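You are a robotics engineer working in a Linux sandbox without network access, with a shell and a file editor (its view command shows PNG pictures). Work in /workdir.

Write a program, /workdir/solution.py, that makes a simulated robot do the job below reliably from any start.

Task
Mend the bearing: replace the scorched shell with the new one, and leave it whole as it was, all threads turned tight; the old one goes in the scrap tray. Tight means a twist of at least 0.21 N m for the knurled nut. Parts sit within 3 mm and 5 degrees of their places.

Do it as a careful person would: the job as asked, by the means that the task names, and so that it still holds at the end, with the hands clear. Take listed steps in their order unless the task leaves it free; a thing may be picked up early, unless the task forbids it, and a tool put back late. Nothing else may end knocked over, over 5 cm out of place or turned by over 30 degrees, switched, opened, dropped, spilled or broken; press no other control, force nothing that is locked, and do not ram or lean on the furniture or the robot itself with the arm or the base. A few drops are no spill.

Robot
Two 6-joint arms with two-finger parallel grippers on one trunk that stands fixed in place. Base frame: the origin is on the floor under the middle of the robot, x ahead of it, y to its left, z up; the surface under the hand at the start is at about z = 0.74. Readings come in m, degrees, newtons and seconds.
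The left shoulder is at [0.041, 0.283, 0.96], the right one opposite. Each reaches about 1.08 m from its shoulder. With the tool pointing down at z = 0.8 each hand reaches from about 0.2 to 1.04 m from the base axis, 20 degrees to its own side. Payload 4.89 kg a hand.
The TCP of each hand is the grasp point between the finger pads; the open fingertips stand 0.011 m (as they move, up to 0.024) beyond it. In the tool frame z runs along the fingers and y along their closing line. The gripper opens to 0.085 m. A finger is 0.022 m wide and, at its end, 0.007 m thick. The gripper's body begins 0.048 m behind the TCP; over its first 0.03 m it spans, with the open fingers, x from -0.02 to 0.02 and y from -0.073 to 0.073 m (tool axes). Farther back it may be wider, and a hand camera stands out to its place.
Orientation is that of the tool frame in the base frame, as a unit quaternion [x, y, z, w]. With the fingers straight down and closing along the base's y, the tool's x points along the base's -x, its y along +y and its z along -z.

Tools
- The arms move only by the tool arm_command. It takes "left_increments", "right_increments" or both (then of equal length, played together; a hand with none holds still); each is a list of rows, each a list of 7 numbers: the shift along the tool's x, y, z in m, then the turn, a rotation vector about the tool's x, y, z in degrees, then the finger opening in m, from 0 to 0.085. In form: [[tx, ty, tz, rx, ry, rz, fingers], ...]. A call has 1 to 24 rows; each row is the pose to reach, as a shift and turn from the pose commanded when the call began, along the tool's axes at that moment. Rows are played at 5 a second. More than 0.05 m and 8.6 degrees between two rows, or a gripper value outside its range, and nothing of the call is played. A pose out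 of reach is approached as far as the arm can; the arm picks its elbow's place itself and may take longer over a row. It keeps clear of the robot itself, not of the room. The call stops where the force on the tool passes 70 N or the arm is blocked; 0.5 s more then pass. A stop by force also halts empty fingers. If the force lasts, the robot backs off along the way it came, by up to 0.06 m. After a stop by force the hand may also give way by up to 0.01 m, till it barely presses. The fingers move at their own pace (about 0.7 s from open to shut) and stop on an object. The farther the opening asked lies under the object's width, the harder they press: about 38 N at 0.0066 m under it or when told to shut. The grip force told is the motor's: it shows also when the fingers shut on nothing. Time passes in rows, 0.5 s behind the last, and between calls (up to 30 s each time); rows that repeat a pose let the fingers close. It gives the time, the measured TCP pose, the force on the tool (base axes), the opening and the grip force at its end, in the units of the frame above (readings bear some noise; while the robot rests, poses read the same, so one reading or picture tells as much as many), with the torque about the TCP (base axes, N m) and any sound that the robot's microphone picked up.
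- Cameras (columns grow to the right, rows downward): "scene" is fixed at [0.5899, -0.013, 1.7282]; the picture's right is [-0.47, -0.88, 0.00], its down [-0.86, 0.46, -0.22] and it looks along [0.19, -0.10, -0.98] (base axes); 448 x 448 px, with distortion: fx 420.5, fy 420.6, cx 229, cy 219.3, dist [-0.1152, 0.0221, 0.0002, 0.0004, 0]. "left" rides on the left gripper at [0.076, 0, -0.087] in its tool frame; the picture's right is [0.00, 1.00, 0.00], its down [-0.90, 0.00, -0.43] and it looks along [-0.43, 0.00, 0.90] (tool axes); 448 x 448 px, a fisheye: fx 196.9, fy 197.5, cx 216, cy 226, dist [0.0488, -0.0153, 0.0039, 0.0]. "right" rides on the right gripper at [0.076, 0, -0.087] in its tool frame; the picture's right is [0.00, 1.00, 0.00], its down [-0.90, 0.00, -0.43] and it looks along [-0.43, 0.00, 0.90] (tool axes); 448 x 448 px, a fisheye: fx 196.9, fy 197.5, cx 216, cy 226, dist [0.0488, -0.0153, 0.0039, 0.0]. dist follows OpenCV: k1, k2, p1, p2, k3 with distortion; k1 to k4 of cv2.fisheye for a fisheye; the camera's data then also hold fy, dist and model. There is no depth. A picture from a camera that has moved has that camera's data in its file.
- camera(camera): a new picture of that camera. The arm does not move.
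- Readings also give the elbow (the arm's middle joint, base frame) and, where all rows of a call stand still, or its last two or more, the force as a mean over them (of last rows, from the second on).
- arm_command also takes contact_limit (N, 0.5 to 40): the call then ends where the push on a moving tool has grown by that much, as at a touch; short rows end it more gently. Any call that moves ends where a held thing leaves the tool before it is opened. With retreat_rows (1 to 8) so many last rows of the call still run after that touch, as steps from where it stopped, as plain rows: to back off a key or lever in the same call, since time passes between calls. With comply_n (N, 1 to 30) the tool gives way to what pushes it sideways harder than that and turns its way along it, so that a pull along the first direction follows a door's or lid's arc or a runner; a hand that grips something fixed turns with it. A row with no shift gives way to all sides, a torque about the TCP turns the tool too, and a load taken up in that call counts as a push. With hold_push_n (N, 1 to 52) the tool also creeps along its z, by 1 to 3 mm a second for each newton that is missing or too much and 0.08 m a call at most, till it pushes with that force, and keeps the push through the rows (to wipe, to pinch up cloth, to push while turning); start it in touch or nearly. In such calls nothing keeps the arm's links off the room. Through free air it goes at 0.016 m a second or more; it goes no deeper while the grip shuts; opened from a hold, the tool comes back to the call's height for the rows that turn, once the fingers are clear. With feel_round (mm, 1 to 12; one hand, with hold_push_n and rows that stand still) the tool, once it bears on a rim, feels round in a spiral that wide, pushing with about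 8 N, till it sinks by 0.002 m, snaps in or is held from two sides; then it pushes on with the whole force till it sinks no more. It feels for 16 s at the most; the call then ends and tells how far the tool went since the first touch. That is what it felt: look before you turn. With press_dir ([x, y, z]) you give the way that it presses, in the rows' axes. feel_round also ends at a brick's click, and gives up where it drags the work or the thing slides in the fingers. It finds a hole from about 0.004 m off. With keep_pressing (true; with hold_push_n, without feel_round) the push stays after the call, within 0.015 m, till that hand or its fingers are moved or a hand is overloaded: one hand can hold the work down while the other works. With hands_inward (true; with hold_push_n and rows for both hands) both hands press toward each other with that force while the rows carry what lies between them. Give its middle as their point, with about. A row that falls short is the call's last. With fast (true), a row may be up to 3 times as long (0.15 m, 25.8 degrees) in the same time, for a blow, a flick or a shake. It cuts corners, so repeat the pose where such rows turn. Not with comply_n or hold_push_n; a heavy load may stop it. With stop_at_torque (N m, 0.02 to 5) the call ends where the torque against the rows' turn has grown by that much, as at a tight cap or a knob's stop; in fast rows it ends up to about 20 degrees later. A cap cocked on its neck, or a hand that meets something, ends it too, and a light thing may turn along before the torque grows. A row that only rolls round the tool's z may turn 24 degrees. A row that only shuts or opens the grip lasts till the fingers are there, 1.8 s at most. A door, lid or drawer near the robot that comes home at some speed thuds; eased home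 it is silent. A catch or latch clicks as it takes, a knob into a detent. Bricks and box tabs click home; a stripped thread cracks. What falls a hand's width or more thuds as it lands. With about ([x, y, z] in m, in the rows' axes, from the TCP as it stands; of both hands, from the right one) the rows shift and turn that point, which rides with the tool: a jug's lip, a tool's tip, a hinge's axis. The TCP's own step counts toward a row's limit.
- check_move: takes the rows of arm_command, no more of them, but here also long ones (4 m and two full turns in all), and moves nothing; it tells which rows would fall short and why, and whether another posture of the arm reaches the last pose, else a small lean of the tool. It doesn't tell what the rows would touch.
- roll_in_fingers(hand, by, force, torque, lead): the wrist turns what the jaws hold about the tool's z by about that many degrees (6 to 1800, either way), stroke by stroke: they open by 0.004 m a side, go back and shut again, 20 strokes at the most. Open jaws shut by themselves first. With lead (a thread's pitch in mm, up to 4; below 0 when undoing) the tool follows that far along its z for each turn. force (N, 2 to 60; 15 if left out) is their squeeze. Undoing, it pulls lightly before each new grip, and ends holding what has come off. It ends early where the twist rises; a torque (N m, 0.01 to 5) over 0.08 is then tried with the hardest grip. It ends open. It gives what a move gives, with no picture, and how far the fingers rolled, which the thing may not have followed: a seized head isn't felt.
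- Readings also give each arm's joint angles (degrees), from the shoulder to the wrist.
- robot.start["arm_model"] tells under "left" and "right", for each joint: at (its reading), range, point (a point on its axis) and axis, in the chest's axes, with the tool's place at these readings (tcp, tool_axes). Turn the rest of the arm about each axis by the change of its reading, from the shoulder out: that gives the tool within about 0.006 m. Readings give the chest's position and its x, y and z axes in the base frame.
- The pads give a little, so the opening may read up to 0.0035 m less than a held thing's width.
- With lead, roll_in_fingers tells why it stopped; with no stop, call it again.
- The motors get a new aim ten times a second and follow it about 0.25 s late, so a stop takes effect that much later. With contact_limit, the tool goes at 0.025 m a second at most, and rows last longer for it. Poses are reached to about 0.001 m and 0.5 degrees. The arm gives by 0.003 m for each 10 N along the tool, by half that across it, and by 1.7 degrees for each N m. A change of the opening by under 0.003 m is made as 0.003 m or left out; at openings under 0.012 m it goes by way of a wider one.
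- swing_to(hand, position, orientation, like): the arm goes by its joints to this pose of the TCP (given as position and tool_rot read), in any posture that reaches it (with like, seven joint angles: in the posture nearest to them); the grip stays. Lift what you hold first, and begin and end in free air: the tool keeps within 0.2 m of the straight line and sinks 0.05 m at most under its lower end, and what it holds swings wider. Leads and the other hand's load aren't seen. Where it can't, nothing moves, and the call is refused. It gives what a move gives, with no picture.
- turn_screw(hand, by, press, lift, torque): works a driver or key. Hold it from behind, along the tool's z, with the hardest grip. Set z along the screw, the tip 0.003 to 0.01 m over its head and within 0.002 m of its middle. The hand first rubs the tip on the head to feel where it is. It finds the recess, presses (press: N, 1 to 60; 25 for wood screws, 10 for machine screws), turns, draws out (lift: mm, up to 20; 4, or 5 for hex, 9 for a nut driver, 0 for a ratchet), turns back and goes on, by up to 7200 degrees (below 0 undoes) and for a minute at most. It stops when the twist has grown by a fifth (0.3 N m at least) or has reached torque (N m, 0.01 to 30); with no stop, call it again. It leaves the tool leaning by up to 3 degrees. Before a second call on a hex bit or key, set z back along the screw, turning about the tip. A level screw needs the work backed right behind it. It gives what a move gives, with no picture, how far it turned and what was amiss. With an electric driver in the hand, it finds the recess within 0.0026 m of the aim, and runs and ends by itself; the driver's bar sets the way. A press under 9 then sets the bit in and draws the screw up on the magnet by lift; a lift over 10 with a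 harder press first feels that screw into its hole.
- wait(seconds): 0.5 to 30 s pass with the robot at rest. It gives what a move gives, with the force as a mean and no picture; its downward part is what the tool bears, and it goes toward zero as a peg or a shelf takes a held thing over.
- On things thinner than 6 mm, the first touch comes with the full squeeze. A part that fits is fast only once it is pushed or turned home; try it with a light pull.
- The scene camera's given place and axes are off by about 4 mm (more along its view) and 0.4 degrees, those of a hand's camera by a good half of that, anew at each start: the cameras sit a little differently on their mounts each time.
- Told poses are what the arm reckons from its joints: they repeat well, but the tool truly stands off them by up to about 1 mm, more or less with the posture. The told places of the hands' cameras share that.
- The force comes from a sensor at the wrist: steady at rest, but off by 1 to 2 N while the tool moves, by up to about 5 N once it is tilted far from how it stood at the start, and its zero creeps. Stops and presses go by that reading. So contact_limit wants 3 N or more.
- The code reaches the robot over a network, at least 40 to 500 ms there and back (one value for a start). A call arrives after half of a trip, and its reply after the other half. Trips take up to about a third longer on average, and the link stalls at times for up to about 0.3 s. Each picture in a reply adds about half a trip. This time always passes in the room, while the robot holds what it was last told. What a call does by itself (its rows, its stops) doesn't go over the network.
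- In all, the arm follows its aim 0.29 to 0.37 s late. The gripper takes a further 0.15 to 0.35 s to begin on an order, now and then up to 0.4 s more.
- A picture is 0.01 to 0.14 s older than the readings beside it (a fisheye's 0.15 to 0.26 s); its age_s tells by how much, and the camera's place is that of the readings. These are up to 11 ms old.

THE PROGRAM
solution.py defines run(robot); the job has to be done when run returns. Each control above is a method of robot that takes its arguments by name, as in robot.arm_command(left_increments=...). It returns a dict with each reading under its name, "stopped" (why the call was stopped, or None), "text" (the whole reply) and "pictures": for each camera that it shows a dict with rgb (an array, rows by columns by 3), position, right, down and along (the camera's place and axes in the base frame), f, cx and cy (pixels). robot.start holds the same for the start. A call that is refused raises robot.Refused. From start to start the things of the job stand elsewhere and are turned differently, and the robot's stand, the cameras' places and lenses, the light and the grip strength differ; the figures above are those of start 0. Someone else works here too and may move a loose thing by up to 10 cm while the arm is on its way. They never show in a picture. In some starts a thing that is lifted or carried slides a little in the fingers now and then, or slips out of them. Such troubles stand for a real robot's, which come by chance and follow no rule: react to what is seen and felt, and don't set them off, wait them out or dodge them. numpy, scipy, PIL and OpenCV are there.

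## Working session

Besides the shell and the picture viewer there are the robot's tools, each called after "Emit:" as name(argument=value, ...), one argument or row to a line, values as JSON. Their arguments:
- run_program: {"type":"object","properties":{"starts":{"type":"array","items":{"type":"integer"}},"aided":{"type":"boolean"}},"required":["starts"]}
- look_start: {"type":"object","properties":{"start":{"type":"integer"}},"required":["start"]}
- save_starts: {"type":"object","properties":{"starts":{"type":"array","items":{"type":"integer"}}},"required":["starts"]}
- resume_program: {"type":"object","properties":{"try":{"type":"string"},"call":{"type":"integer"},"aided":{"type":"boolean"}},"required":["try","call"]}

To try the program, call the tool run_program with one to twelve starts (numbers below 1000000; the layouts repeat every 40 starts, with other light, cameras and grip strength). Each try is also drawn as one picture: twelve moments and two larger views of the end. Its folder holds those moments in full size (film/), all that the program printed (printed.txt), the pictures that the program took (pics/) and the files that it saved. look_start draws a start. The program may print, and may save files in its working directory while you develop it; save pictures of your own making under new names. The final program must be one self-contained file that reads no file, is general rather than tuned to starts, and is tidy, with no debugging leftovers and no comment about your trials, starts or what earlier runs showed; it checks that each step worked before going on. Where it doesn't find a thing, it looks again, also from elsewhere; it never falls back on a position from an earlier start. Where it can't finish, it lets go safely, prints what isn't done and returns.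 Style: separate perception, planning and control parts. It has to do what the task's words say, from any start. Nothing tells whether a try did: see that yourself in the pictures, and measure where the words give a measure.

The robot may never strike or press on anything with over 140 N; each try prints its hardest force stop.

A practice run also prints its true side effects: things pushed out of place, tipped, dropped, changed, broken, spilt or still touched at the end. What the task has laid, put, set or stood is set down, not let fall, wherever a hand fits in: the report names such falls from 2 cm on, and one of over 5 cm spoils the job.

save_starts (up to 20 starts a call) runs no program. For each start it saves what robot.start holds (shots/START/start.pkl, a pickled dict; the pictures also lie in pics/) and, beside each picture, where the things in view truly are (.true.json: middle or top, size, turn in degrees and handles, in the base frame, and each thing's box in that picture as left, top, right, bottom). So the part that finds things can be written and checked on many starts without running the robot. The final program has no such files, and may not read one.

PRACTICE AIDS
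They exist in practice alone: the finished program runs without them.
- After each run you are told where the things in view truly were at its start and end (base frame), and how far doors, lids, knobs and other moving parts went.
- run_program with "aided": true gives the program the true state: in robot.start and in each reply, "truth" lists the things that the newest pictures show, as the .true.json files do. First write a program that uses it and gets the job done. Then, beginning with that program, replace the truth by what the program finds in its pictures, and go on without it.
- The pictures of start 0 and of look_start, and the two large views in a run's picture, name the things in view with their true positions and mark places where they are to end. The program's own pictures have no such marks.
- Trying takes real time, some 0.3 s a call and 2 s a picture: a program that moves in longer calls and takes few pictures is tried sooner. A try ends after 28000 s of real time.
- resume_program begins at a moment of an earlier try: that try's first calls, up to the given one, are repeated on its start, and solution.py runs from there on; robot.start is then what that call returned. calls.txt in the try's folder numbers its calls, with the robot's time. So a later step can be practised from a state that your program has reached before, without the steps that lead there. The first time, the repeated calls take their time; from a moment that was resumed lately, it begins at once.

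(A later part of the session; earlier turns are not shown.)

Emit:
run_program(
  starts=[4,5,9,10,11,13,14,15,16,17,18,19],
  aided=true,
)

```text
start 4: the program ran to its end; ended at 426 s after 198 calls; force stops 0; side effects: none; picture: runs/012_start4/film.png
truly, at the start (base frame, m): new shell middle [0.686, -0.218, 0.754], turned -121.0 degrees; bearing cap middle [0.81, -0.01, 0.808], turned -90.0 degrees; knurled nut middle [0.81, 0.032, 0.824], turned -90.0 degrees; knurled nut middle [0.81, -0.052, 0.824], turned -90.0 degrees; scorched shell middle [0.81, -0.01, 0.8], turned -90.0 degrees; scrap tray top [0.78, 0.175, 0.744], turned -90.0 degrees; parts board middle [0.701, -0.126, 0.747], turned -66.0 degrees; scrap tray middle [0.78, 0.175, 0.756], turned -90.0 degrees
truly, at the end (base frame, m): new shell middle [0.81, -0.01, 0.8], turned -90.0 degrees; bearing cap middle [0.719, 0.018, 0.758], turned -112.0 degrees; knurled nut middle [0.633, -0.099, 0.748], turned 22.0 degrees; knurled nut middle [0.677, 0.04, 0.748], turned 90.0 degrees; scorched shell middle [0.781, 0.203, 0.758], turned -97.0 degrees; scrap tray top [0.781, 0.203, 0.744], turned -97.0 degrees
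Giving up: it failed too often. Not done: put the cap on; screw the first nut on tight; screw the second nut o

start 5: the program ran to its end; ended at 1240 s after 810 calls; force stops 0; side effects: none; picture: runs/012_start5/film.png
truly, at the start (base frame, m): new shell middle [0.755, -0.17, 0.768], turned -107.0 degrees; bearing cap middle [0.81, -0.01, 0.808], turned -90.0 degrees; knurled nut middle [0.81, 0.032, 0.824], turned -90.0 degrees; knurled nut middle [0.81, -0.052, 0.824], turned -90.0 degrees; scorched shell middle [0.81, -0.01, 0.8], turned -90.0 degrees; scrap tray top [0.78, 0.175, 0.744], turned -90.0 degrees; parts board middle [0.782, -0.204, 0.747], turned -116.0 degrees
truly, at the end (base frame, m): 
Giving up: it failed too often. Not done: screw the first nut on tight; screw the second nut on tight; check t

start 9: the program ran to its end; ended at 932 s after 434 calls; force stops 0; side effects: none; picture: runs/012_start9/film.png
truly, at the start (base frame, m): new shell middle [0.712, -0.219, 0.766], turned -129.0 degrees; bearing cap middle [0.81, -0.01, 0.808], turned -90.0 degrees; knurled nut middle [0.81, 0.032, 0.824], turned -90.0 degrees; knurled nut middle [0.81, -0.052, 0.824], turned -90.0 degrees; scorched shell middle [0.81, -0.01, 0.8], turned -90.0 degrees; scrap tray top [0.78, 0.175, 0.744], turned -90.0 degrees; parts board middle [0.685, -0.169, 0.747], turned -87.0 degrees; scrap tray middle [0.78, 0.175, 0.756], turned -90.0 degrees
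truly, at the end (base frame, m): new shell middle [0.811, -0.01, 0.8], turned -90.0 degrees; bearing cap middle [0.811, -0.01, 0.808], turned -90.0 degrees; knurled nut middle [0.81, 0.032, 0.824], turned 83.0 degrees; knurled nut middle [0.81, -0.052, 0.824], turned 44.0 degrees; scorched shell middle [0.781, 0.175, 0.758], turned -90.0 degrees; scrap tray top [0.78, 0.175, 0.744], turned -90.0 degrees; parts board middle [0.686, -0.166, 0.747], turned -89.0 degrees

start 10: the program ran to its end; ended at 757 s after 389 calls; force stops 0; side effects: none; picture: runs/012_start10/film.png
truly, at the start (base frame, m): new shell middle [0.865, -0.194, 0.754], turned 179.0 degrees; bearing cap middle [0.81, -0.01, 0.808], turned -90.0 degrees; knurled nut middle [0.81, 0.032, 0.824], turned -90.0 degrees; knurled nut middle [0.81, -0.052, 0.824], turned -90.0 degrees; scorched shell middle [0.81, -0.01, 0.8], turned -90.0 degrees; scrap tray top [0.78, 0.175, 0.744], turned -90.0 degrees; scrap tray middle [0.78, 0.175, 0.756], turned -90.0 degrees
truly, at the end (base frame, m): new shell middle [0.811, -0.01, 0.8], turned 90.0 degrees; bearing cap middle [0.727, 0.072, 0.758], turned -162.0 degrees; knurled nut middle [0.749, 0.04, 0.748], turned 25.0 degrees; knurled nut middle [0.706, -0.055, 0.748], turned -1.0 degrees; scorched shell middle [0.781, 0.175, 0.758], turned -89.0 degrees; scrap tray top [0.78, 0.175, 0.744], turned -90.0 degrees
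Giving up: the cap was not found. Not done: put the cap on; screw the first nut on tight; screw the second nut

start 11: the program ran to its end; ended at 530 s after 247 calls; force stops 0; side effects: none; picture: runs/012_start11/film.png
truly, at the start (base frame, m): new shell middle [0.785, -0.172, 0.762], turned -130.0 degrees; bearing cap middle [0.81, -0.01, 0.808], turned -90.0 degrees; knurled nut middle [0.81, 0.032, 0.824], turned -90.0 degrees; knurled nut middle [0.81, -0.052, 0.824], turned -90.0 degrees; scorched shell middle [0.81, -0.01, 0.8], turned -90.0 degrees; scrap tray top [0.78, 0.175, 0.744], turned -90.0 degrees; scrap tray middle [0.78, 0.175, 0.756], turned -90.0 degrees; parts board middle [0.714, -0.178, 0.747], turned -64.0 degrees
truly, at the end (base frame, m): new shell middle [0.785, -0.172, 0.762], turned -130.0 degrees; bearing cap middle [0.81, -0.01, 0.808], turned -90.0 degrees; knurled nut middle [0.81, 0.032, 0.824], turned -90.0 degrees; knurled nut middle [0.935, -0.061, 0.748], turned -26.0 degrees; scorched shell middle [0.81, -0.01, 0.8], turned -90.0 degrees; scrap tray top [0.78, 0.175, 0.744], turned -90.0 degrees; parts board middle [0.714, -0.178, 0.747], turned -64.0 degrees
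Giving up: the first nut was not found. Not done: unscrew the first nut; unscrew the second nut; take the cap

start 13: the program ran to its end; ended at 1193 s after 529 calls; force stops 0; side effects: bar shell on the floor; picture: runs/012_start13/film.png
truly, at the start (base frame, m): new shell middle [0.737, -0.059, 0.754], turned -36.0 degrees; bearing cap middle [0.81, -0.01, 0.808], turned -90.0 degrees; knurled nut middle [0.81, 0.032, 0.824], turned -90.0 degrees; knurled nut middle [0.81, -0.052, 0.824], turned -90.0 degrees; scorched shell middle [0.81, -0.01, 0.8], turned -90.0 degrees; scrap tray top [0.78, 0.175, 0.744], turned -90.0 degrees; scrap tray middle [0.78, 0.175, 0.756], turned -90.0 degrees; parts board middle [0.77, -0.175, 0.747], turned -90.0 degrees
truly, at the end (base frame, m): new shell middle [1.322, 0.901, 0.014], turned -102.0 degrees; bearing cap middle [0.674, -0.162, 0.762], turned -90.0 degrees; knurled nut middle [0.9, 0.14, 0.748], turned 15.0 degrees; knurled nut middle [0.719, 0.008, 0.754], turned 154.0 degrees; scorched shell middle [0.781, 0.175, 0.758], turned -90.0 degrees; scrap tray top [0.78, 0.175, 0.744], turned -90.0 degrees
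Giving up: the new shell was not found. Not done: seat the new shell; put the cap on; screw the first nut on t

start 14: the program ran to its end; ended at 709 s after 351 calls; force stops 0; side effects: bar old shell was dropped, not set down; picture: runs/012_start14/film.png
truly, at the start (base frame, m): new shell middle [0.783, -0.121, 0.754], turned -121.0 degrees; bearing cap middle [0.81, -0.01, 0.808], turned -90.0 degrees; knurled nut middle [0.81, 0.032, 0.824], turned -90.0 degrees; knurled nut middle [0.81, -0.052, 0.824], turned -90.0 degrees; scorched shell middle [0.81, -0.01, 0.8], turned -90.0 degrees; scrap tray top [0.78, 0.175, 0.744], turned -90.0 degrees; scrap tray middle [0.78, 0.175, 0.756], turned -90.0 degrees; parts board middle [0.723, -0.189, 0.747], turned -82.0 degrees
truly, at the end (base frame, m): new shell middle [0.811, -0.01, 0.8], turned -90.0 degrees; bearing cap middle [0.81, -0.01, 0.808], turned -90.0 degrees; knurled nut middle [0.81, 0.032, 0.824], turned -33.0 degrees; knurled nut middle [0.81, -0.052, 0.824], turned -10.0 degrees; scorched shell middle [0.76, 0.19, 0.758], turned -90.0 degrees; scrap tray top [0.78, 0.175, 0.744], turned -90.0 degrees; parts board middle [0.723, -0.189, 0.747], turned -82.0 degrees

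start 15: the program ran to its end; ended at 142 s after 71 calls; force stops 0; side effects: none; picture: runs/012_start15/film.png
truly, at the start (base frame, m): new shell middle [0.848, -0.116, 0.768], turned -108.0 degrees; bearing cap middle [0.81, -0.01, 0.808], turned -90.0 degrees; knurled nut middle [0.81, 0.032, 0.824], turned -90.0 degrees; knurled nut middle [0.81, -0.052, 0.824], turned -90.0 degrees; scorched shell middle [0.81, -0.01, 0.8], turned -90.0 degrees; scrap tray top [0.78, 0.175, 0.744], turned -90.0 degrees; scrap tray middle [0.78, 0.175, 0.756], turned -90.0 degrees; parts board middle [0.886, -0.127, 0.747], turned -81.0 degrees
truly, at the end (base frame, m): new shell middle [0.848, -0.116, 0.768], turned -108.0 degrees; bearing cap middle [0.81, -0.01, 0.808], turned -90.0 degrees; knurled nut middle [0.81, 0.032, 0.824], turned -90.0 degrees; knurled nut middle [0.81, -0.052, 0.832], turned 62.0 degrees; scorched shell middle [0.81, -0.01, 0.8], turned -90.0 degrees; scrap tray top [0.78, 0.175, 0.744], turned -90.0 degrees
Giving up: the first nut is out of reach. Not done: unscrew the first nut; unscrew the second nut; take the ca

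start 16: the program ran to its end; ended at 912 s after 440 calls; force stops 0; side effects: none; picture: runs/012_start16/film.png
truly, at the start (base frame, m): new shell middle [0.686, -0.21, 0.761], turned 130.0 degrees; bearing cap middle [0.81, -0.01, 0.808], turned -90.0 degrees; knurled nut middle [0.81, 0.032, 0.824], turned -90.0 degrees; knurled nut middle [0.81, -0.052, 0.824], turned -90.0 degrees; scorched shell middle [0.81, -0.01, 0.8], turned -90.0 degrees; scrap tray top [0.78, 0.175, 0.744], turned -90.0 degrees; parts board middle [0.704, -0.136, 0.747], turned -119.0 degrees; scrap tray middle [0.78, 0.175, 0.756], turned -90.0 degrees
truly, at the end (base frame, m): new shell middle [0.81, -0.01, 0.8], turned 90.0 degrees; bearing cap middle [0.81, -0.009, 0.808], turned -90.0 degrees; knurled nut middle [0.81, 0.032, 0.824], turned 93.0 degrees; knurled nut middle [0.81, -0.052, 0.824], turned -47.0 degrees; scorched shell middle [0.78, 0.175, 0.758], turned -90.0 degrees; scrap tray top [0.78, 0.176, 0.744], turned -90.0 degrees

start 17: the program ran to its end; ended at 674 s after 290 calls; force stops 0; side effects: bar nut on the floor; picture: runs/012_start17/film.png
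truly, at the start (base frame, m): new shell middle [0.744, 0.07, 0.754], turned -94.0 degrees; bearing cap middle [0.81, -0.01, 0.808], turned -90.0 degrees; knurled nut middle [0.81, 0.032, 0.824], turned -90.0 degrees; knurled nut middle [0.81, -0.052, 0.824], turned -90.0 degrees; scorched shell middle [0.81, -0.01, 0.8], turned -90.0 degrees; scrap tray top [0.78, 0.175, 0.744], turned -90.0 degrees; scrap tray middle [0.78, 0.175, 0.756], turned -90.0 degrees; parts board middle [0.77, -0.175, 0.747], turned -90.0 degrees
truly, at the end (base frame, m): new shell middle [0.744, 0.07, 0.754], turned -94.0 degrees; bearing cap middle [0.81, -0.01, 0.808], turned -90.0 degrees; knurled nut middle [0.81, 0.032, 0.824], turned -90.0 degrees; knurled nut middle [-0.011, 0.959, 0.014], turned -52.0 degrees; scorched shell middle [0.81, -0.01, 0.8], turned -90.0 degrees; scrap tray top [0.78, 0.175, 0.744], turned -90.0 degrees
Giving up: the first nut was not found. Not done: unscrew the first nut; unscrew the second nut; take the cap

start 18: the program ran to its end; ended at 580 s after 287 calls; force stops 0; side effects: none; picture: runs/012_start18/film.png
truly, at the start (base frame, m): new shell middle [0.78, -0.217, 0.762], turned 11.0 degrees; bearing cap middle [0.81, -0.01, 0.808], turned -90.0 degrees; knurled nut middle [0.81, 0.032, 0.824], turned -90.0 degrees; knurled nut middle [0.81, -0.052, 0.824], turned -90.0 degrees; scorched shell middle [0.81, -0.01, 0.8], turned -90.0 degrees; scrap tray top [0.78, 0.175, 0.744], turned -90.0 degrees; scrap tray middle [0.78, 0.175, 0.756], turned -90.0 degrees
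truly, at the end (base frame, m): new shell middle [0.81, -0.01, 0.8], turned -90.0 degrees; bearing cap middle [0.679, -0.107, 0.758], turned -6.0 degrees; knurled nut middle [0.726, 0.042, 0.752], turned 66.0 degrees; knurled nut middle [0.685, -0.158, 0.748], turned -140.0 degrees; scorched shell middle [0.78, 0.175, 0.758], turned -60.0 degrees; scrap tray top [0.78, 0.175, 0.744], turned -90.0 degrees
Giving up: it failed too often. Not done: put the cap on; screw the first nut on tight; screw the second nut o

start 19: the program ran to its end; ended at 438 s after 210 calls; force stops 0; side effects: bar nut on the floor; picture: runs/012_start19/film.png
truly, at the start (base frame, m): new shell middle [0.853, -0.216, 0.754], turned -20.0 degrees; bearing cap middle [0.81, -0.01, 0.808], turned -90.0 degrees; knurled nut middle [0.81, 0.032, 0.824], turned -90.0 degrees; knurled nut middle [0.81, -0.052, 0.824], turned -90.0 degrees; scorched shell middle [0.81, -0.01, 0.8], turned -90.0 degrees; scrap tray top [0.78, 0.175, 0.744], turned -90.0 degrees; parts board middle [0.77, -0.175, 0.747], turned -90.0 degrees; scrap tray middle [0.78, 0.175, 0.756], turned -90.0 degrees
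truly, at the end (base frame, m): new shell middle [0.853, -0.216, 0.754], turned -20.0 degrees; bearing cap middle [0.81, -0.01, 0.808], turned -90.0 degrees; knurled nut middle [0.81, 0.032, 0.824], turned -90.0 degrees; knurled nut middle [0.378, 0.138, 0.014], turned -69.0 degrees; scorched shell middle [0.81, -0.01, 0.8], turned -90.0 degrees; scrap tray top [0.78, 0.175, 0.744], turned -90.0 degrees
Giving up: the first nut was not found. Not done: unscrew the first nut; unscrew the second nut; take the cap
```

```bash
cd /workdir && wc -l src/*.py && ls dev runs | head -100
```

```text
   16 src/00_head.py
  245 src/10_geom.py
  102 src/20_models.py
   96 src/25_kinds.py
  262 src/30_fit.py
  234 src/35_find.py
  254 src/40_plan.py
  298 src/50_control.py
  372 src/60_job.py
 1879 total
dev:
arm0.py
base.py
c1.py
c2.py
c3.py
col.py
dims.pkl
dims2.pkl
drop.py
e1.py
e2.py
e3.py
e4.py
e5.py
e6.py
ed.py
f1.py
f2.py
g1.py
g2.py
g3.py
g4.py
m1.py
m2.py
m3.py
mk.sh
models_param.py
mont.py
p1.py
r1.py
r2.py
tab.py
trace.py
xlib.py

runs:
003_start0
004_start0
005_start0
005_start1
006_start0
007_start0
008_start0
009_start0
010_start0
010_start1
010_start2
011_start12
011_start2
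011_start21
011_start24
011_start25
011_start28
011_start3
011_start30
011_start38
011_start6
011_start7
011_start8
012_start10
012_start11
012_start13
012_start14
012_start15
012_start16
012_start17
012_start18
012_start19
012_start4
012_start5
012_start9
```

```bash
cd /workdir && cat src/00_head.py src/10_geom.py src/20_models.py src/25_kinds.py
```

```text
"""Mend a split bearing: nuts off, cap off, swap the upper shell, cap on, nuts on and tight.

Lengths are in metres and angles in degrees unless a name says otherwise. A pose is a 4 x 4 matrix.
The file has five parts: geometry, part models, perception, planning and control; the job follows them.
"""
from collections import namedtuple
from itertools import islice, product

import cv2
import numpy as np
from scipy import ndimage
from scipy.spatial import ConvexHull
from scipy.spatial.transform import Rotation

MM = 0.001


# ======================================================================================================
# Geometry
# ======================================================================================================

def pose(position=(0, 0, 0), rotation=None):
    result = np.eye(4)
    result[:3, 3] = position
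    if rotation is not None:
        result[:3, :3] = rotation
    return result


def shift(x=0.0, y=0.0, z=0.0):
    return pose((x, y, z))


def turn(axis, degrees):
    """A turn about 'x', 'y', 'z' or about a vector."""
    vector = np.eye(3)['xyz'.index(axis)] if isinstance(axis, str) else unit(axis)
    return pose(rotation=Rotation.from_rotvec(vector * np.radians(degrees)).as_matrix())


def small_motion(step):
    """The pose for three shifts (m) followed by a rotation vector (rad)."""
    return pose(step[:3], Rotation.from_rotvec(step[3:]).as_matrix())


def motion_of(frame):
    """The inverse of small_motion."""
    return np.r_[frame[:3, 3], Rotation.from_matrix(frame[:3, :3]).as_rotvec()]


def inverse(frame):
    return pose(-frame[:3, :3].T @ frame[:3, 3], frame[:3, :3].T)


def carry(frame, points):
    return np.asarray(points, float) @ frame[:3, :3].T + frame[:3, 3]


def unit(vector):
    vector = np.asarray(vector, float)
    return vector / np.maximum(np.linalg.norm(vector, axis=-1, keepdims=True), 1e-12)


def wrap(degrees, period=360.0):
    return (degrees + period / 2) % period - period / 2


def heading(frame):
    """The direction of a frame's x axis, seen from above."""
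    return np.degrees(np.arctan2(frame[1, 0], frame[0, 0]))


def lean(frame):
    """The angle between a frame's z axis and straight up."""
    return np.degrees(np.arccos(np.clip(frame[2, 2], -1, 1)))


def angle_between(first, second):
    return np.degrees(np.linalg.norm(motion_of(inverse(first) @ second)[3:]))


def roll_between(first, second):
    """The part of the turn from one pose to another that goes round their own z."""
    change = first[..., :3, :3].swapaxes(-1, -2) @ second[..., :3, :3]
    return np.degrees(np.arctan2(change[..., 1, 0] - change[..., 0, 1], change[..., 0, 0] + change[..., 1, 1]))


def distance(first, second):
    return np.linalg.norm(first[:3, 3] - second[:3, 3])


def gap(first, second):
    """The distance between points, seen from above."""
    return np.linalg.norm(np.subtract(first, second)[..., :2], axis=-1)


def lifted(frame, height):
    return shift(z=height) @ frame


def at_height(frame, height):
    return lifted(frame, height - frame[2, 3])


def distances_to_line(points, start, end):
    """How far points lie from the line between two others, seen from above."""
    offsets, line = points[:, :2] - start[:2], end[:2] - start[:2]
    shares = np.clip(offsets @ line / max(line @ line, 1e-12), 0, 1)
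    return np.linalg.norm(offsets - shares[:, None] * line, axis=1)


def box_clearance(boxes, points):
    """The least distance from any of the boxes (n x 3 x 2) to any of the points; below zero inside a box."""
    beyond = np.maximum(boxes[:, :, 0] - points[:, None], points[:, None] - boxes[:, :, 1])
    distances = np.linalg.norm(np.maximum(beyond, 0), axis=2) + np.minimum(beyond.max(2, initial=-1), 0)
    return distances.min(initial=1.0)


def convex_hull(points):
    return points[ConvexHull(points).vertices]


def circle(radius, centre=(0, 0), start=0, end=360, sides=24):
    """Corners of a round outline or of an arc of it, anticlockwise if end > start."""
    whole = abs(end - start) == 360
    count = sides if whole else max(2, round(sides * abs(end - start) / 360)) + 1
    angles = np.radians(np.linspace(start, end, count, endpoint=not whole))
    return [(centre[0] + radius * np.cos(a), centre[1] + radius * np.sin(a)) for a in angles]


def rounded_box(half_x, half_y, radius=0.0):
    if not radius:
        return [(half_x, half_y), (-half_x, half_y), (-half_x, -half_y), (half_x, -half_y)]
    signs = ((1, 1), (-1, 1), (-1, -1), (1, -1))
    return [corner for k, (sx, sy) in enumerate(signs)
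            for corner in circle(radius, (sx * (half_x - radius), sy * (half_y - radius)), 90 * k, 90 * k + 90, 16)]


class Prism:
    """An outline (mm; anticlockwise, holes clockwise) drawn out along z, or an x-z outline along y."""

    def __init__(self, loops, low, high, colour, along='z'):
        self.loops = [np.array(loop, float) * MM for loop in loops]
        self.colour = colour
        self.axes = np.eye(3) if along == 'z' else np.array([[1.0, 0, 0], [0, 0, -1], [0, 1, 0]])
        self.low, self.high = (low * MM, high * MM) if along == 'z' else (-high * MM, -low * MM)
        self.starts = np.vstack(self.loops)
        self.sides = np.vstack([np.roll(loop, -1, 0) - loop for loop in self.loops])
        box_low, box_high = np.r_[self.starts.min(0), self.low], np.r_[self.starts.max(0), self.high]
        self.middle, self.radius = (box_low + box_high) / 2, np.linalg.norm(box_high - box_low) / 2
        self.corners = np.array([(*(start + share * side), level) for start, side in zip(self.starts, self.sides)
                                 for share in (0, 0.5) for level in (self.low, self.high)]) @ self.axes.T

    def _in_outline(self, points):
        rise = points[:, 1, None] - self.starts[:, 1]
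        crosses = (rise >= 0) != (rise >= self.sides[:, 1])
        slope = self.sides[:, 0] / np.where(np.abs(self.sides[:, 1]) < 1e-12, 1e-12, self.sides[:, 1])
        return (crosses & (points[:, 0, None] < self.starts[:, 0] + rise * slope)).sum(1) % 2 == 1

    def contains(self, points):
        local = points @ self.axes
        inside = (local[:, 2] > self.low) & (local[:, 2] < self.high)
        inside[inside] = self._in_outline(local[inside])
        return inside

    def first_hit(self, eye, directions):
        """How far each unit ray from the eye goes before it meets the prism."""
        eye, directions = eye @ self.axes, directions @ self.axes
        result = np.full(len(directions), np.inf)
        near = np.linalg.norm(np.cross(directions, self.middle - eye), axis=1) < self.radius
        rays = directions[near]
        reach = np.full(len(rays), np.inf)
        with np.errstate(divide='ignore', invalid='ignore'):
            for level in (self.low, self.high):
                t = np.nan_to_num((level - eye[2]) / rays[:, 2], nan=-1, posinf=-1, neginf=-1)
                reach = np.where((t > 0) & self._in_outline(eye[:2] + t[:, None] * rays[:, :2]),
                                 np.minimum(reach, t), reach)
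            offset = self.starts - eye[:2]
            cross = rays[:, 0, None] * self.sides[:, 1] - rays[:, 1, None] * self.sides[:, 0]
            t = (offset[:, 0] * self.sides[:, 1] - offset[:, 1] * self.sides[:, 0]) / cross
            share = (offset[:, 0] * rays[:, 1, None] - offset[:, 1] * rays[:, 0, None]) / cross
            level = eye[2] + t * rays[:, 2, None]
            wall = (t > 0) & (share >= 0) & (share <= 1) & (level > self.low) & (level < self.high)
        result[near] = np.minimum(reach, np.where(wall, t, np.inf).min(1, initial=np.inf))
        return result

    def edges(self, spacing):
        """Rows of: a point on an edge, its direction, the two faces' normals, and whether it is a crease."""
        rows, up = [], np.array([0, 0, 1.0])
        for loop in self.loops:
            sides = np.c_[np.roll(loop, -1, 0) - loop, np.zeros(len(loop))]
            normals = np.cross(unit(sides), up)
            for k, (corner, side, normal) in enumerate(zip(loop, sides, normals)):
                for share in _spread(np.linalg.norm(side), spacing):
                    for level, face in ((self.low, -up), (self.high, up)):
                        rows.append([np.r_[corner, level] + share * side, unit(side), normal, face, [1, 0, 0]])
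                crease = normal @ normals[k - 1] < 0.85
                for share in _spread(self.high - self.low, spacing):
                    point = np.r_[corner, self.low + share * (self.high - self.low)]
                    rows.append([point, up, normal, normals[k - 1], [crease, 0, 0]])
        rows = np.array(rows, float)
        return np.c_[(rows[:, :4] @ self.axes.T).reshape(-1, 12), rows[:, 4, 0]]

    def surface(self, spacing):
        """Rows of: a point on the surface and its normal."""
        low, high = self.starts.min(0), self.starts.max(0)
        grid = np.array([(low[0] + a * (high[0] - low[0]), low[1] + b * (high[1] - low[1]))
                         for a in _spread(high[0] - low[0], spacing) for b in _spread(high[1] - low[1], spacing)])
        rows = [[(*point, level), (0, 0, face)] for point in grid[self._in_outline(grid)]
                for level, face in ((self.low, -1), (self.high, 1))]
        lengths = np.linalg.norm(self.sides, axis=1)
        ends = np.cumsum(lengths)
        for way in _spread(ends[-1], spacing) * ends[-1]:
            k = np.searchsorted(ends, way)
            side = self.sides[k] / lengths[k]
            point = self.starts[k] + side * (way - ends[k] + lengths[k])
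            rows += [[(*point, self.low + share * (self.high - self.low)), (side[1], -side[0], 0)]
                     for share in _spread(self.high - self.low, spacing)]
        return (np.array(rows, float) @ self.axes.T).reshape(-1, 6)


def _spread(length, spacing):
    count = max(1, round(length / spacing))
    return (np.arange(count) + 0.5) / count


class Shape:
    """A rigid thing made of prisms, with sample points on its edges and on its faces."""

    def __init__(self, prisms, spacing=2 * MM):
        self.prisms = prisms
        edges = np.vstack([prism.edges(spacing) for prism in prisms])
        self.edges = edges[self._stands_out(edges)]
        faces = [prism.surface(2 * spacing) for prism in prisms]
        colours = np.concatenate([[prism.colour] * len(rows) for prism, rows in zip(prisms, faces)])
        faces = np.vstack(faces)
        outside = ~self.contains(faces[:, :3] + 0.2 * MM * faces[:, 3:])
        self.points, self.normals, self.colours = faces[outside, :3], faces[outside, 3:], colours[outside]
        self.outline = self.edges[:, :3]
        self.hull = convex_hull(self.outline)
        self.middle = (self.outline.min(0) + self.outline.max(0)) / 2
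        self.radius = np.linalg.norm(self.outline - self.middle, axis=1).max()

    def _stands_out(self, edges):
        """Leaves out edges that are buried in the shape or lie in one of its flat faces."""
        first = edges[:, 6:9]
        second = np.cross(edges[:, 3:6], first)
        angles = np.radians(np.arange(12) * 30 + 14)
        filled = sum(self.contains(edges[:, :3] + 0.3 * MM * (np.cos(a) * first + np.sin(a) * second)).astype(int)
                     for a in angles)
        return (filled < 12) & ((filled != 6) | (edges[:, 12] == 0))

    def contains(self, points):
        return np.any([prism.contains(points) for prism in self.prisms], axis=0)

    def first_hit(self, place, eye, directions):
        local_eye, local_directions = carry(inverse(place), eye), directions @ place[:3, :3]
        return np.min([prism.first_hit(local_eye, local_directions) for prism in self.prisms], axis=0)

    def lowest(self, place):
        return carry(place, self.hull)[:, 2].min()



# ======================================================================================================
# Models of the gripper and the parts (mm; the bearing's frame lies in the middle of the shaft, with
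# x along the cap, y along the shaft and z up; every loose part has its origin in the middle of its foot)
# ======================================================================================================

NOMINAL_TABLE = 0.74
SHAFT_HEIGHT = 46 * MM
STUD_OFFSET = 42 * MM
STUD_TOP = 40.3 * MM
CAP_TOP = 30 * MM
THREAD_START = 37.5 * MM
THREAD_PITCH = 1.25 * MM
NUT_HEIGHT = 17 * MM
TRAY_FLOOR = 4 * MM
FULL_OPENING = 0.085
CAMERA_PLACE = np.array([0.076, 0.0, -0.087, 1.0])
DOWN = pose(rotation=np.diag([-1.0, 1.0, -1.0]))


def tip_reach(opening):
    """How far the fingertips stand beyond the TCP at this opening."""
    return float(np.interp(opening, [0.0, 0.028, 0.035, 0.045, 0.060, 0.085],
                           [0.0238, 0.0234, 0.0230, 0.0217, 0.0189, 0.0107]))


class Gripper:
    """The room that the gripper takes between two openings, as boxes in the tool frame."""

    def __init__(self, narrowest, widest=None):
        widest = narrowest if widest is None else widest
        inner, outer = narrowest / 2 / MM, widest / 2 / MM
        tip, base = tip_reach(narrowest) / MM, tip_reach(widest) / MM
        finger = [(-11, 11, inner, outer + 7.5, base - 8, tip), (-11.5, 11.5, inner, outer + 15, base - 34, tip - 7),
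                  (-19, 19, inner, outer + 29, base - 58, tip - 34)]
        body = [(-20, 20, -min(73, outer + 52), min(73, outer + 52), -95, -48), (-45, 45, -45, 45, -240, -82),
                (-68, -40, -22, 22, -145, -82), (40, 106, -22, 22, -130, -76)]
        mirrored = [(x0, x1, -y1, -y0, z0, z1) for x0, x1, y0, y1, z0, z1 in finger]
        self.boxes = np.array(finger + mirrored + body).reshape(-1, 3, 2) * MM
        self.corners = np.array([corner for box in self.boxes for corner in product(*box)])

    def clearance(self, tool, points):
        """The least distance from the gripper to any of the points; below zero if one lies inside it."""
        return box_clearance(self.boxes, carry(inverse(tool), points))

    def first_hit(self, place, eye, directions):
        """As for a shape, for rays from the hand's own camera, whose box is the last one."""
        eye, directions = carry(inverse(place), eye), directions @ place[:3, :3]
        spans = (self.boxes[:-1] - eye[:, None]) / np.where(directions == 0, 1e-12, directions)[:, None, :, None]
        enter, leave = spans.min(3).max(2), spans.max(3).min(2)
        return np.where((enter < leave) & (enter > 0), enter, np.inf).min(1)


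def arch(half, top, chamfer):
    return [(half, 0), (half, top - chamfer), (half - chamfer, top), (chamfer - half, top),
            (-half, top - chamfer), (-half, 0)]


def hole(radius, centre=(0, 0)):
    return circle(radius, centre, 360, 0, 12)


def shell_prisms(colour, way_up=1):
    def section(outline):
        return [[(way_up * x, way_up * z) for x, z in outline + circle(15.2, start=180, end=0)]]

    flange = section(arch(24.8, 28.5, 6.8))
    return [Prism(flange, 18.9, 22.3, colour, 'y'), Prism(flange, -22.3, -18.9, colour, 'y'),
            Prism(section(arch(20, 20.8, 7.9)), -18.9, 18.9, colour, 'y')]


def housing_prisms():
    prisms = [Prism([rounded_box(80, 30, 8.5)], -46, -34, 'blue'), Prism([rounded_box(55.7, 17.9)], -34, 0, 'blue'),
              Prism([circle(15.2, sides=32)], -24.5, 24.5, 'steel', 'y'), *shell_prisms('bronze', -1)[:2]]
    for side in (-1, 1):
        prisms += [Prism([circle(18, sides=32)], *sorted((side * 24.5, side * 60.6)), 'steel', 'y'),
                   Prism([circle(8.4, (side * 68.7, 0), sides=12)], -34, -30, 'dark'),
                   Prism([circle(3.65, (side * 42, 0), sides=12)], 0, 38.1, 'steel'),
                   Prism([circle(2.9, (side * 42, 0), sides=12)], 38.1, 40.3, 'steel')]
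    return prisms


def cap_prisms():
    bridge = [(28.8, 0), (28.8, 30), (-28.8, 30), (-28.8, 0)] + arch(20.6, 21.6, 8.5)[::-1]
    wing = [(28.8, 13.8), (28.8, -13.8)] + circle(13.8, (42, 0), -90, 90), hole(4.8, (42, 0))
    return [Prism([bridge], -17.4, 17.4, 'blue', 'y'), Prism([circle(5.8, sides=12)], 30, 45, 'brass'),
            *(Prism([[(side * x, side * y) for x, y in loop] for loop in wing], 0, 30, 'blue') for side in (-1, 1))]


def nut_prisms(x=0, foot=0):
    return [Prism([circle(radius, (x, 0), sides=sides), hole(4.7, (x, 0))], foot + low, foot + high, 'steel')
            for radius, sides, low, high in ((8.7, 24, 0, 5), (13.75, 32, 5, 17))]


def tray_prisms():
    outline = rounded_box(65, 60, 10)
    return [Prism([outline], 0, 4, 'red'), Prism([outline, rounded_box(62, 57, 7)[::-1]], 4, 32, 'red')]


def board_prisms():
    return [Prism([rounded_box(45, 45, 5)], 0, 14, 'wood')]


PAD_HALF_WIDTH = 11 * MM
Grasp = namedtuple('Grasp', 'tool width opening gripper cost')
Grasp.__doc__ = """The tool's pose in a part's frame, the width gripped, the opening to come in with, the room
that the gripper takes meanwhile, and a cost that grows as the hold gets poorer."""


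def strip(start, end, count=13):
    return np.linspace(start, end, count)


def grasps_across(shape, closing, width, contacts, pitches, depths, sideways=(0,), cost=0.0):
    """Grasps that close along one axis of a part on the contact points given (mm, in the plane between the
    pads). Pitch 0 comes from above; depth is how far the fingertips pass the middle of the contacts."""
    closing, contacts = unit(closing), np.asarray(contacts, float) * MM
    width, opening = width * MM, width * MM + 13 * MM
    gripper, grasps = Gripper(width + 2 * MM, opening), []
    for pitch, depth, aside, flip in product(pitches, depths, sideways, (1, -1)):
        inward = turn(closing, pitch)[:3, :3] @ (0, 0, -1.0)
        across = np.cross(closing, inward)
        tips = contacts.mean(0) + (depth * inward + aside * across) * MM
        tool = pose(tips - tip_reach(width) * inward, np.c_[flip * across, flip * closing, inward])
        on_pad = contacts[((contacts - tips) @ inward < 0) & (np.abs((contacts - tips) @ across) < PAD_HALF_WIDTH)]
        purchase = np.linalg.norm(np.ptp(on_pad, axis=0)) if len(on_pad) else 0.0
        if purchase > 6 * MM and gripper.clearance(tool, shape.outline) > 0.5 * MM:
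            grasps.append(Grasp(tool, width, opening, gripper, cost + 10 * MM / purchase + abs(aside) / 20))
    return grasps


def shell_grasps(shape):
    flange = [(x, 0, z) for x in range(-24, 25, 3) for z in range(1, 29, 3)
              if np.hypot(x, z) > 15.2 and abs(x) + z < 46]
    over_shaft = [(x, 0, z) for x in (-8, 0, 8) for z in (20, 22, 28)]
    others = grasps_across(shape, (0, 1, 0), 44.9, flange, range(0, 360, 15), (-4, 2, 8), (-8, 0, 8), 0.3)
    others += grasps_across(shape, (1, 0, 0), 40.0, [(0, y, z) for y in (-9, 9) for z in (1, 5, 12)], (0, 180), [2.5],
                            cost=0.6)
    for end in (-20.6, 20.6):
        others += grasps_across(shape, (1, 0, 0), 49.6, strip((0, end, 0), (0, end, 21)), range(0, 360, 15),
                                (0, 6), (-6, 0, 6), 1.0)
    return grasps_across(shape, (0, 1, 0), 44.9, over_shaft, [0], [3.5]), others


def cap_grasps(shape):
    oiler = strip((0, 0, 31), (0, 0, 45))
    face = [(x, 0, z) for x in range(-27, 28, 3) for z in range(1, 30, 3) if abs(x) > 21 or z > 22]
    return (grasps_across(shape, (1, 0, 0), 12.9, oiler, [0], [6])
            + grasps_across(shape, (0, 1, 0), 12.9, oiler, [0], [6], cost=1.0),
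            grasps_across(shape, (0, 1, 0), 34.8, face, range(0, 360, 15), (2, 8), cost=1.5))


def nut_grasps(shape):
    def all_round(*how):
        grasps = grasps_across(shape, (0, 1, 0), 28.0, strip((0, 0, 5), (0, 0, 17)), *how)
        return [grasp._replace(tool=way @ grasp.tool) for way in [turn('z', angle) for angle in range(0, 180, 15)]
                for grasp in grasps]

    return all_round([0], [7.5]), all_round(range(0, 360, 10), (-1, 2, 5), (-6, -3, 0, 3, 6), 0.5)


class Kind:
    """A kind of thing: its shape, telling colour and symmetry about z, the score of a clear sighting, the
    ways it can rest, the grasps that suit its seat on the bearing, and all its grasps."""

    def __init__(self, prisms, colour, period, clear_score, spacing, other_rests=(), grasps=lambda shape: ([], [])):
        self.shape = Shape(prisms, spacing * MM)
        self.colour, self.period, self.clear_score = colour, period, clear_score
        self.rests = [self.grounded(way) for way in (np.eye(4), *other_rests)]
        self.seating, others = grasps(self.shape)
        self.grasps = self.seating + others
        self.hull = convex_hull(self.shape.points[self.shape.colours == colour])
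        self.turns = np.array([turn('z', angle) for angle in range(0, 360, period)])

    def grounded(self, way):
        """The thing turned this way, with its middle over the origin and its lowest point on z = 0."""
        middle = carry(way, self.shape.middle)
        return shift(-middle[0], -middle[1], -self.shape.lowest(way)) @ way

    def twins(self, place):
        """The poses that look the same as this one."""
        return place @ self.turns

    def twin_like(self, place, other):
        return min(self.twins(place), key=lambda twin: angle_between(twin, other))


SHELL_RESTS = turn('y', 90), turn('x', 90), turn('x', 180)
HOUSING = Kind(housing_prisms(), 'blue', 180, 0.6, 2.5)
NEW_SHELL = Kind(shell_prisms('bronze'), 'bronze', 180, 0.68, 2, SHELL_RESTS, shell_grasps)
OLD_SHELL = Kind(shell_prisms('scorched'), 'scorched', 180, 0.6, 2, SHELL_RESTS, shell_grasps)
CAP = Kind(cap_prisms(), 'blue', 180, 0.68, 2, [turn('x', 90)], cap_grasps)
NUT = Kind(nut_prisms(), 'steel', 15, 0.7, 1.5, [turn('y', 90), turn('y', 180)], nut_grasps)
TRAY = Kind(tray_prisms(), 'red', 180, 0.5, 4)
BOARD = Kind(board_prisms(), 'wood', 90, 0.4, 4)
BEARING = Kind(housing_prisms() + shell_prisms('scorched') + cap_prisms()
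               + nut_prisms(-42, 30) + nut_prisms(42, 30), 'blue', 180, 0.55, 2.5)
```

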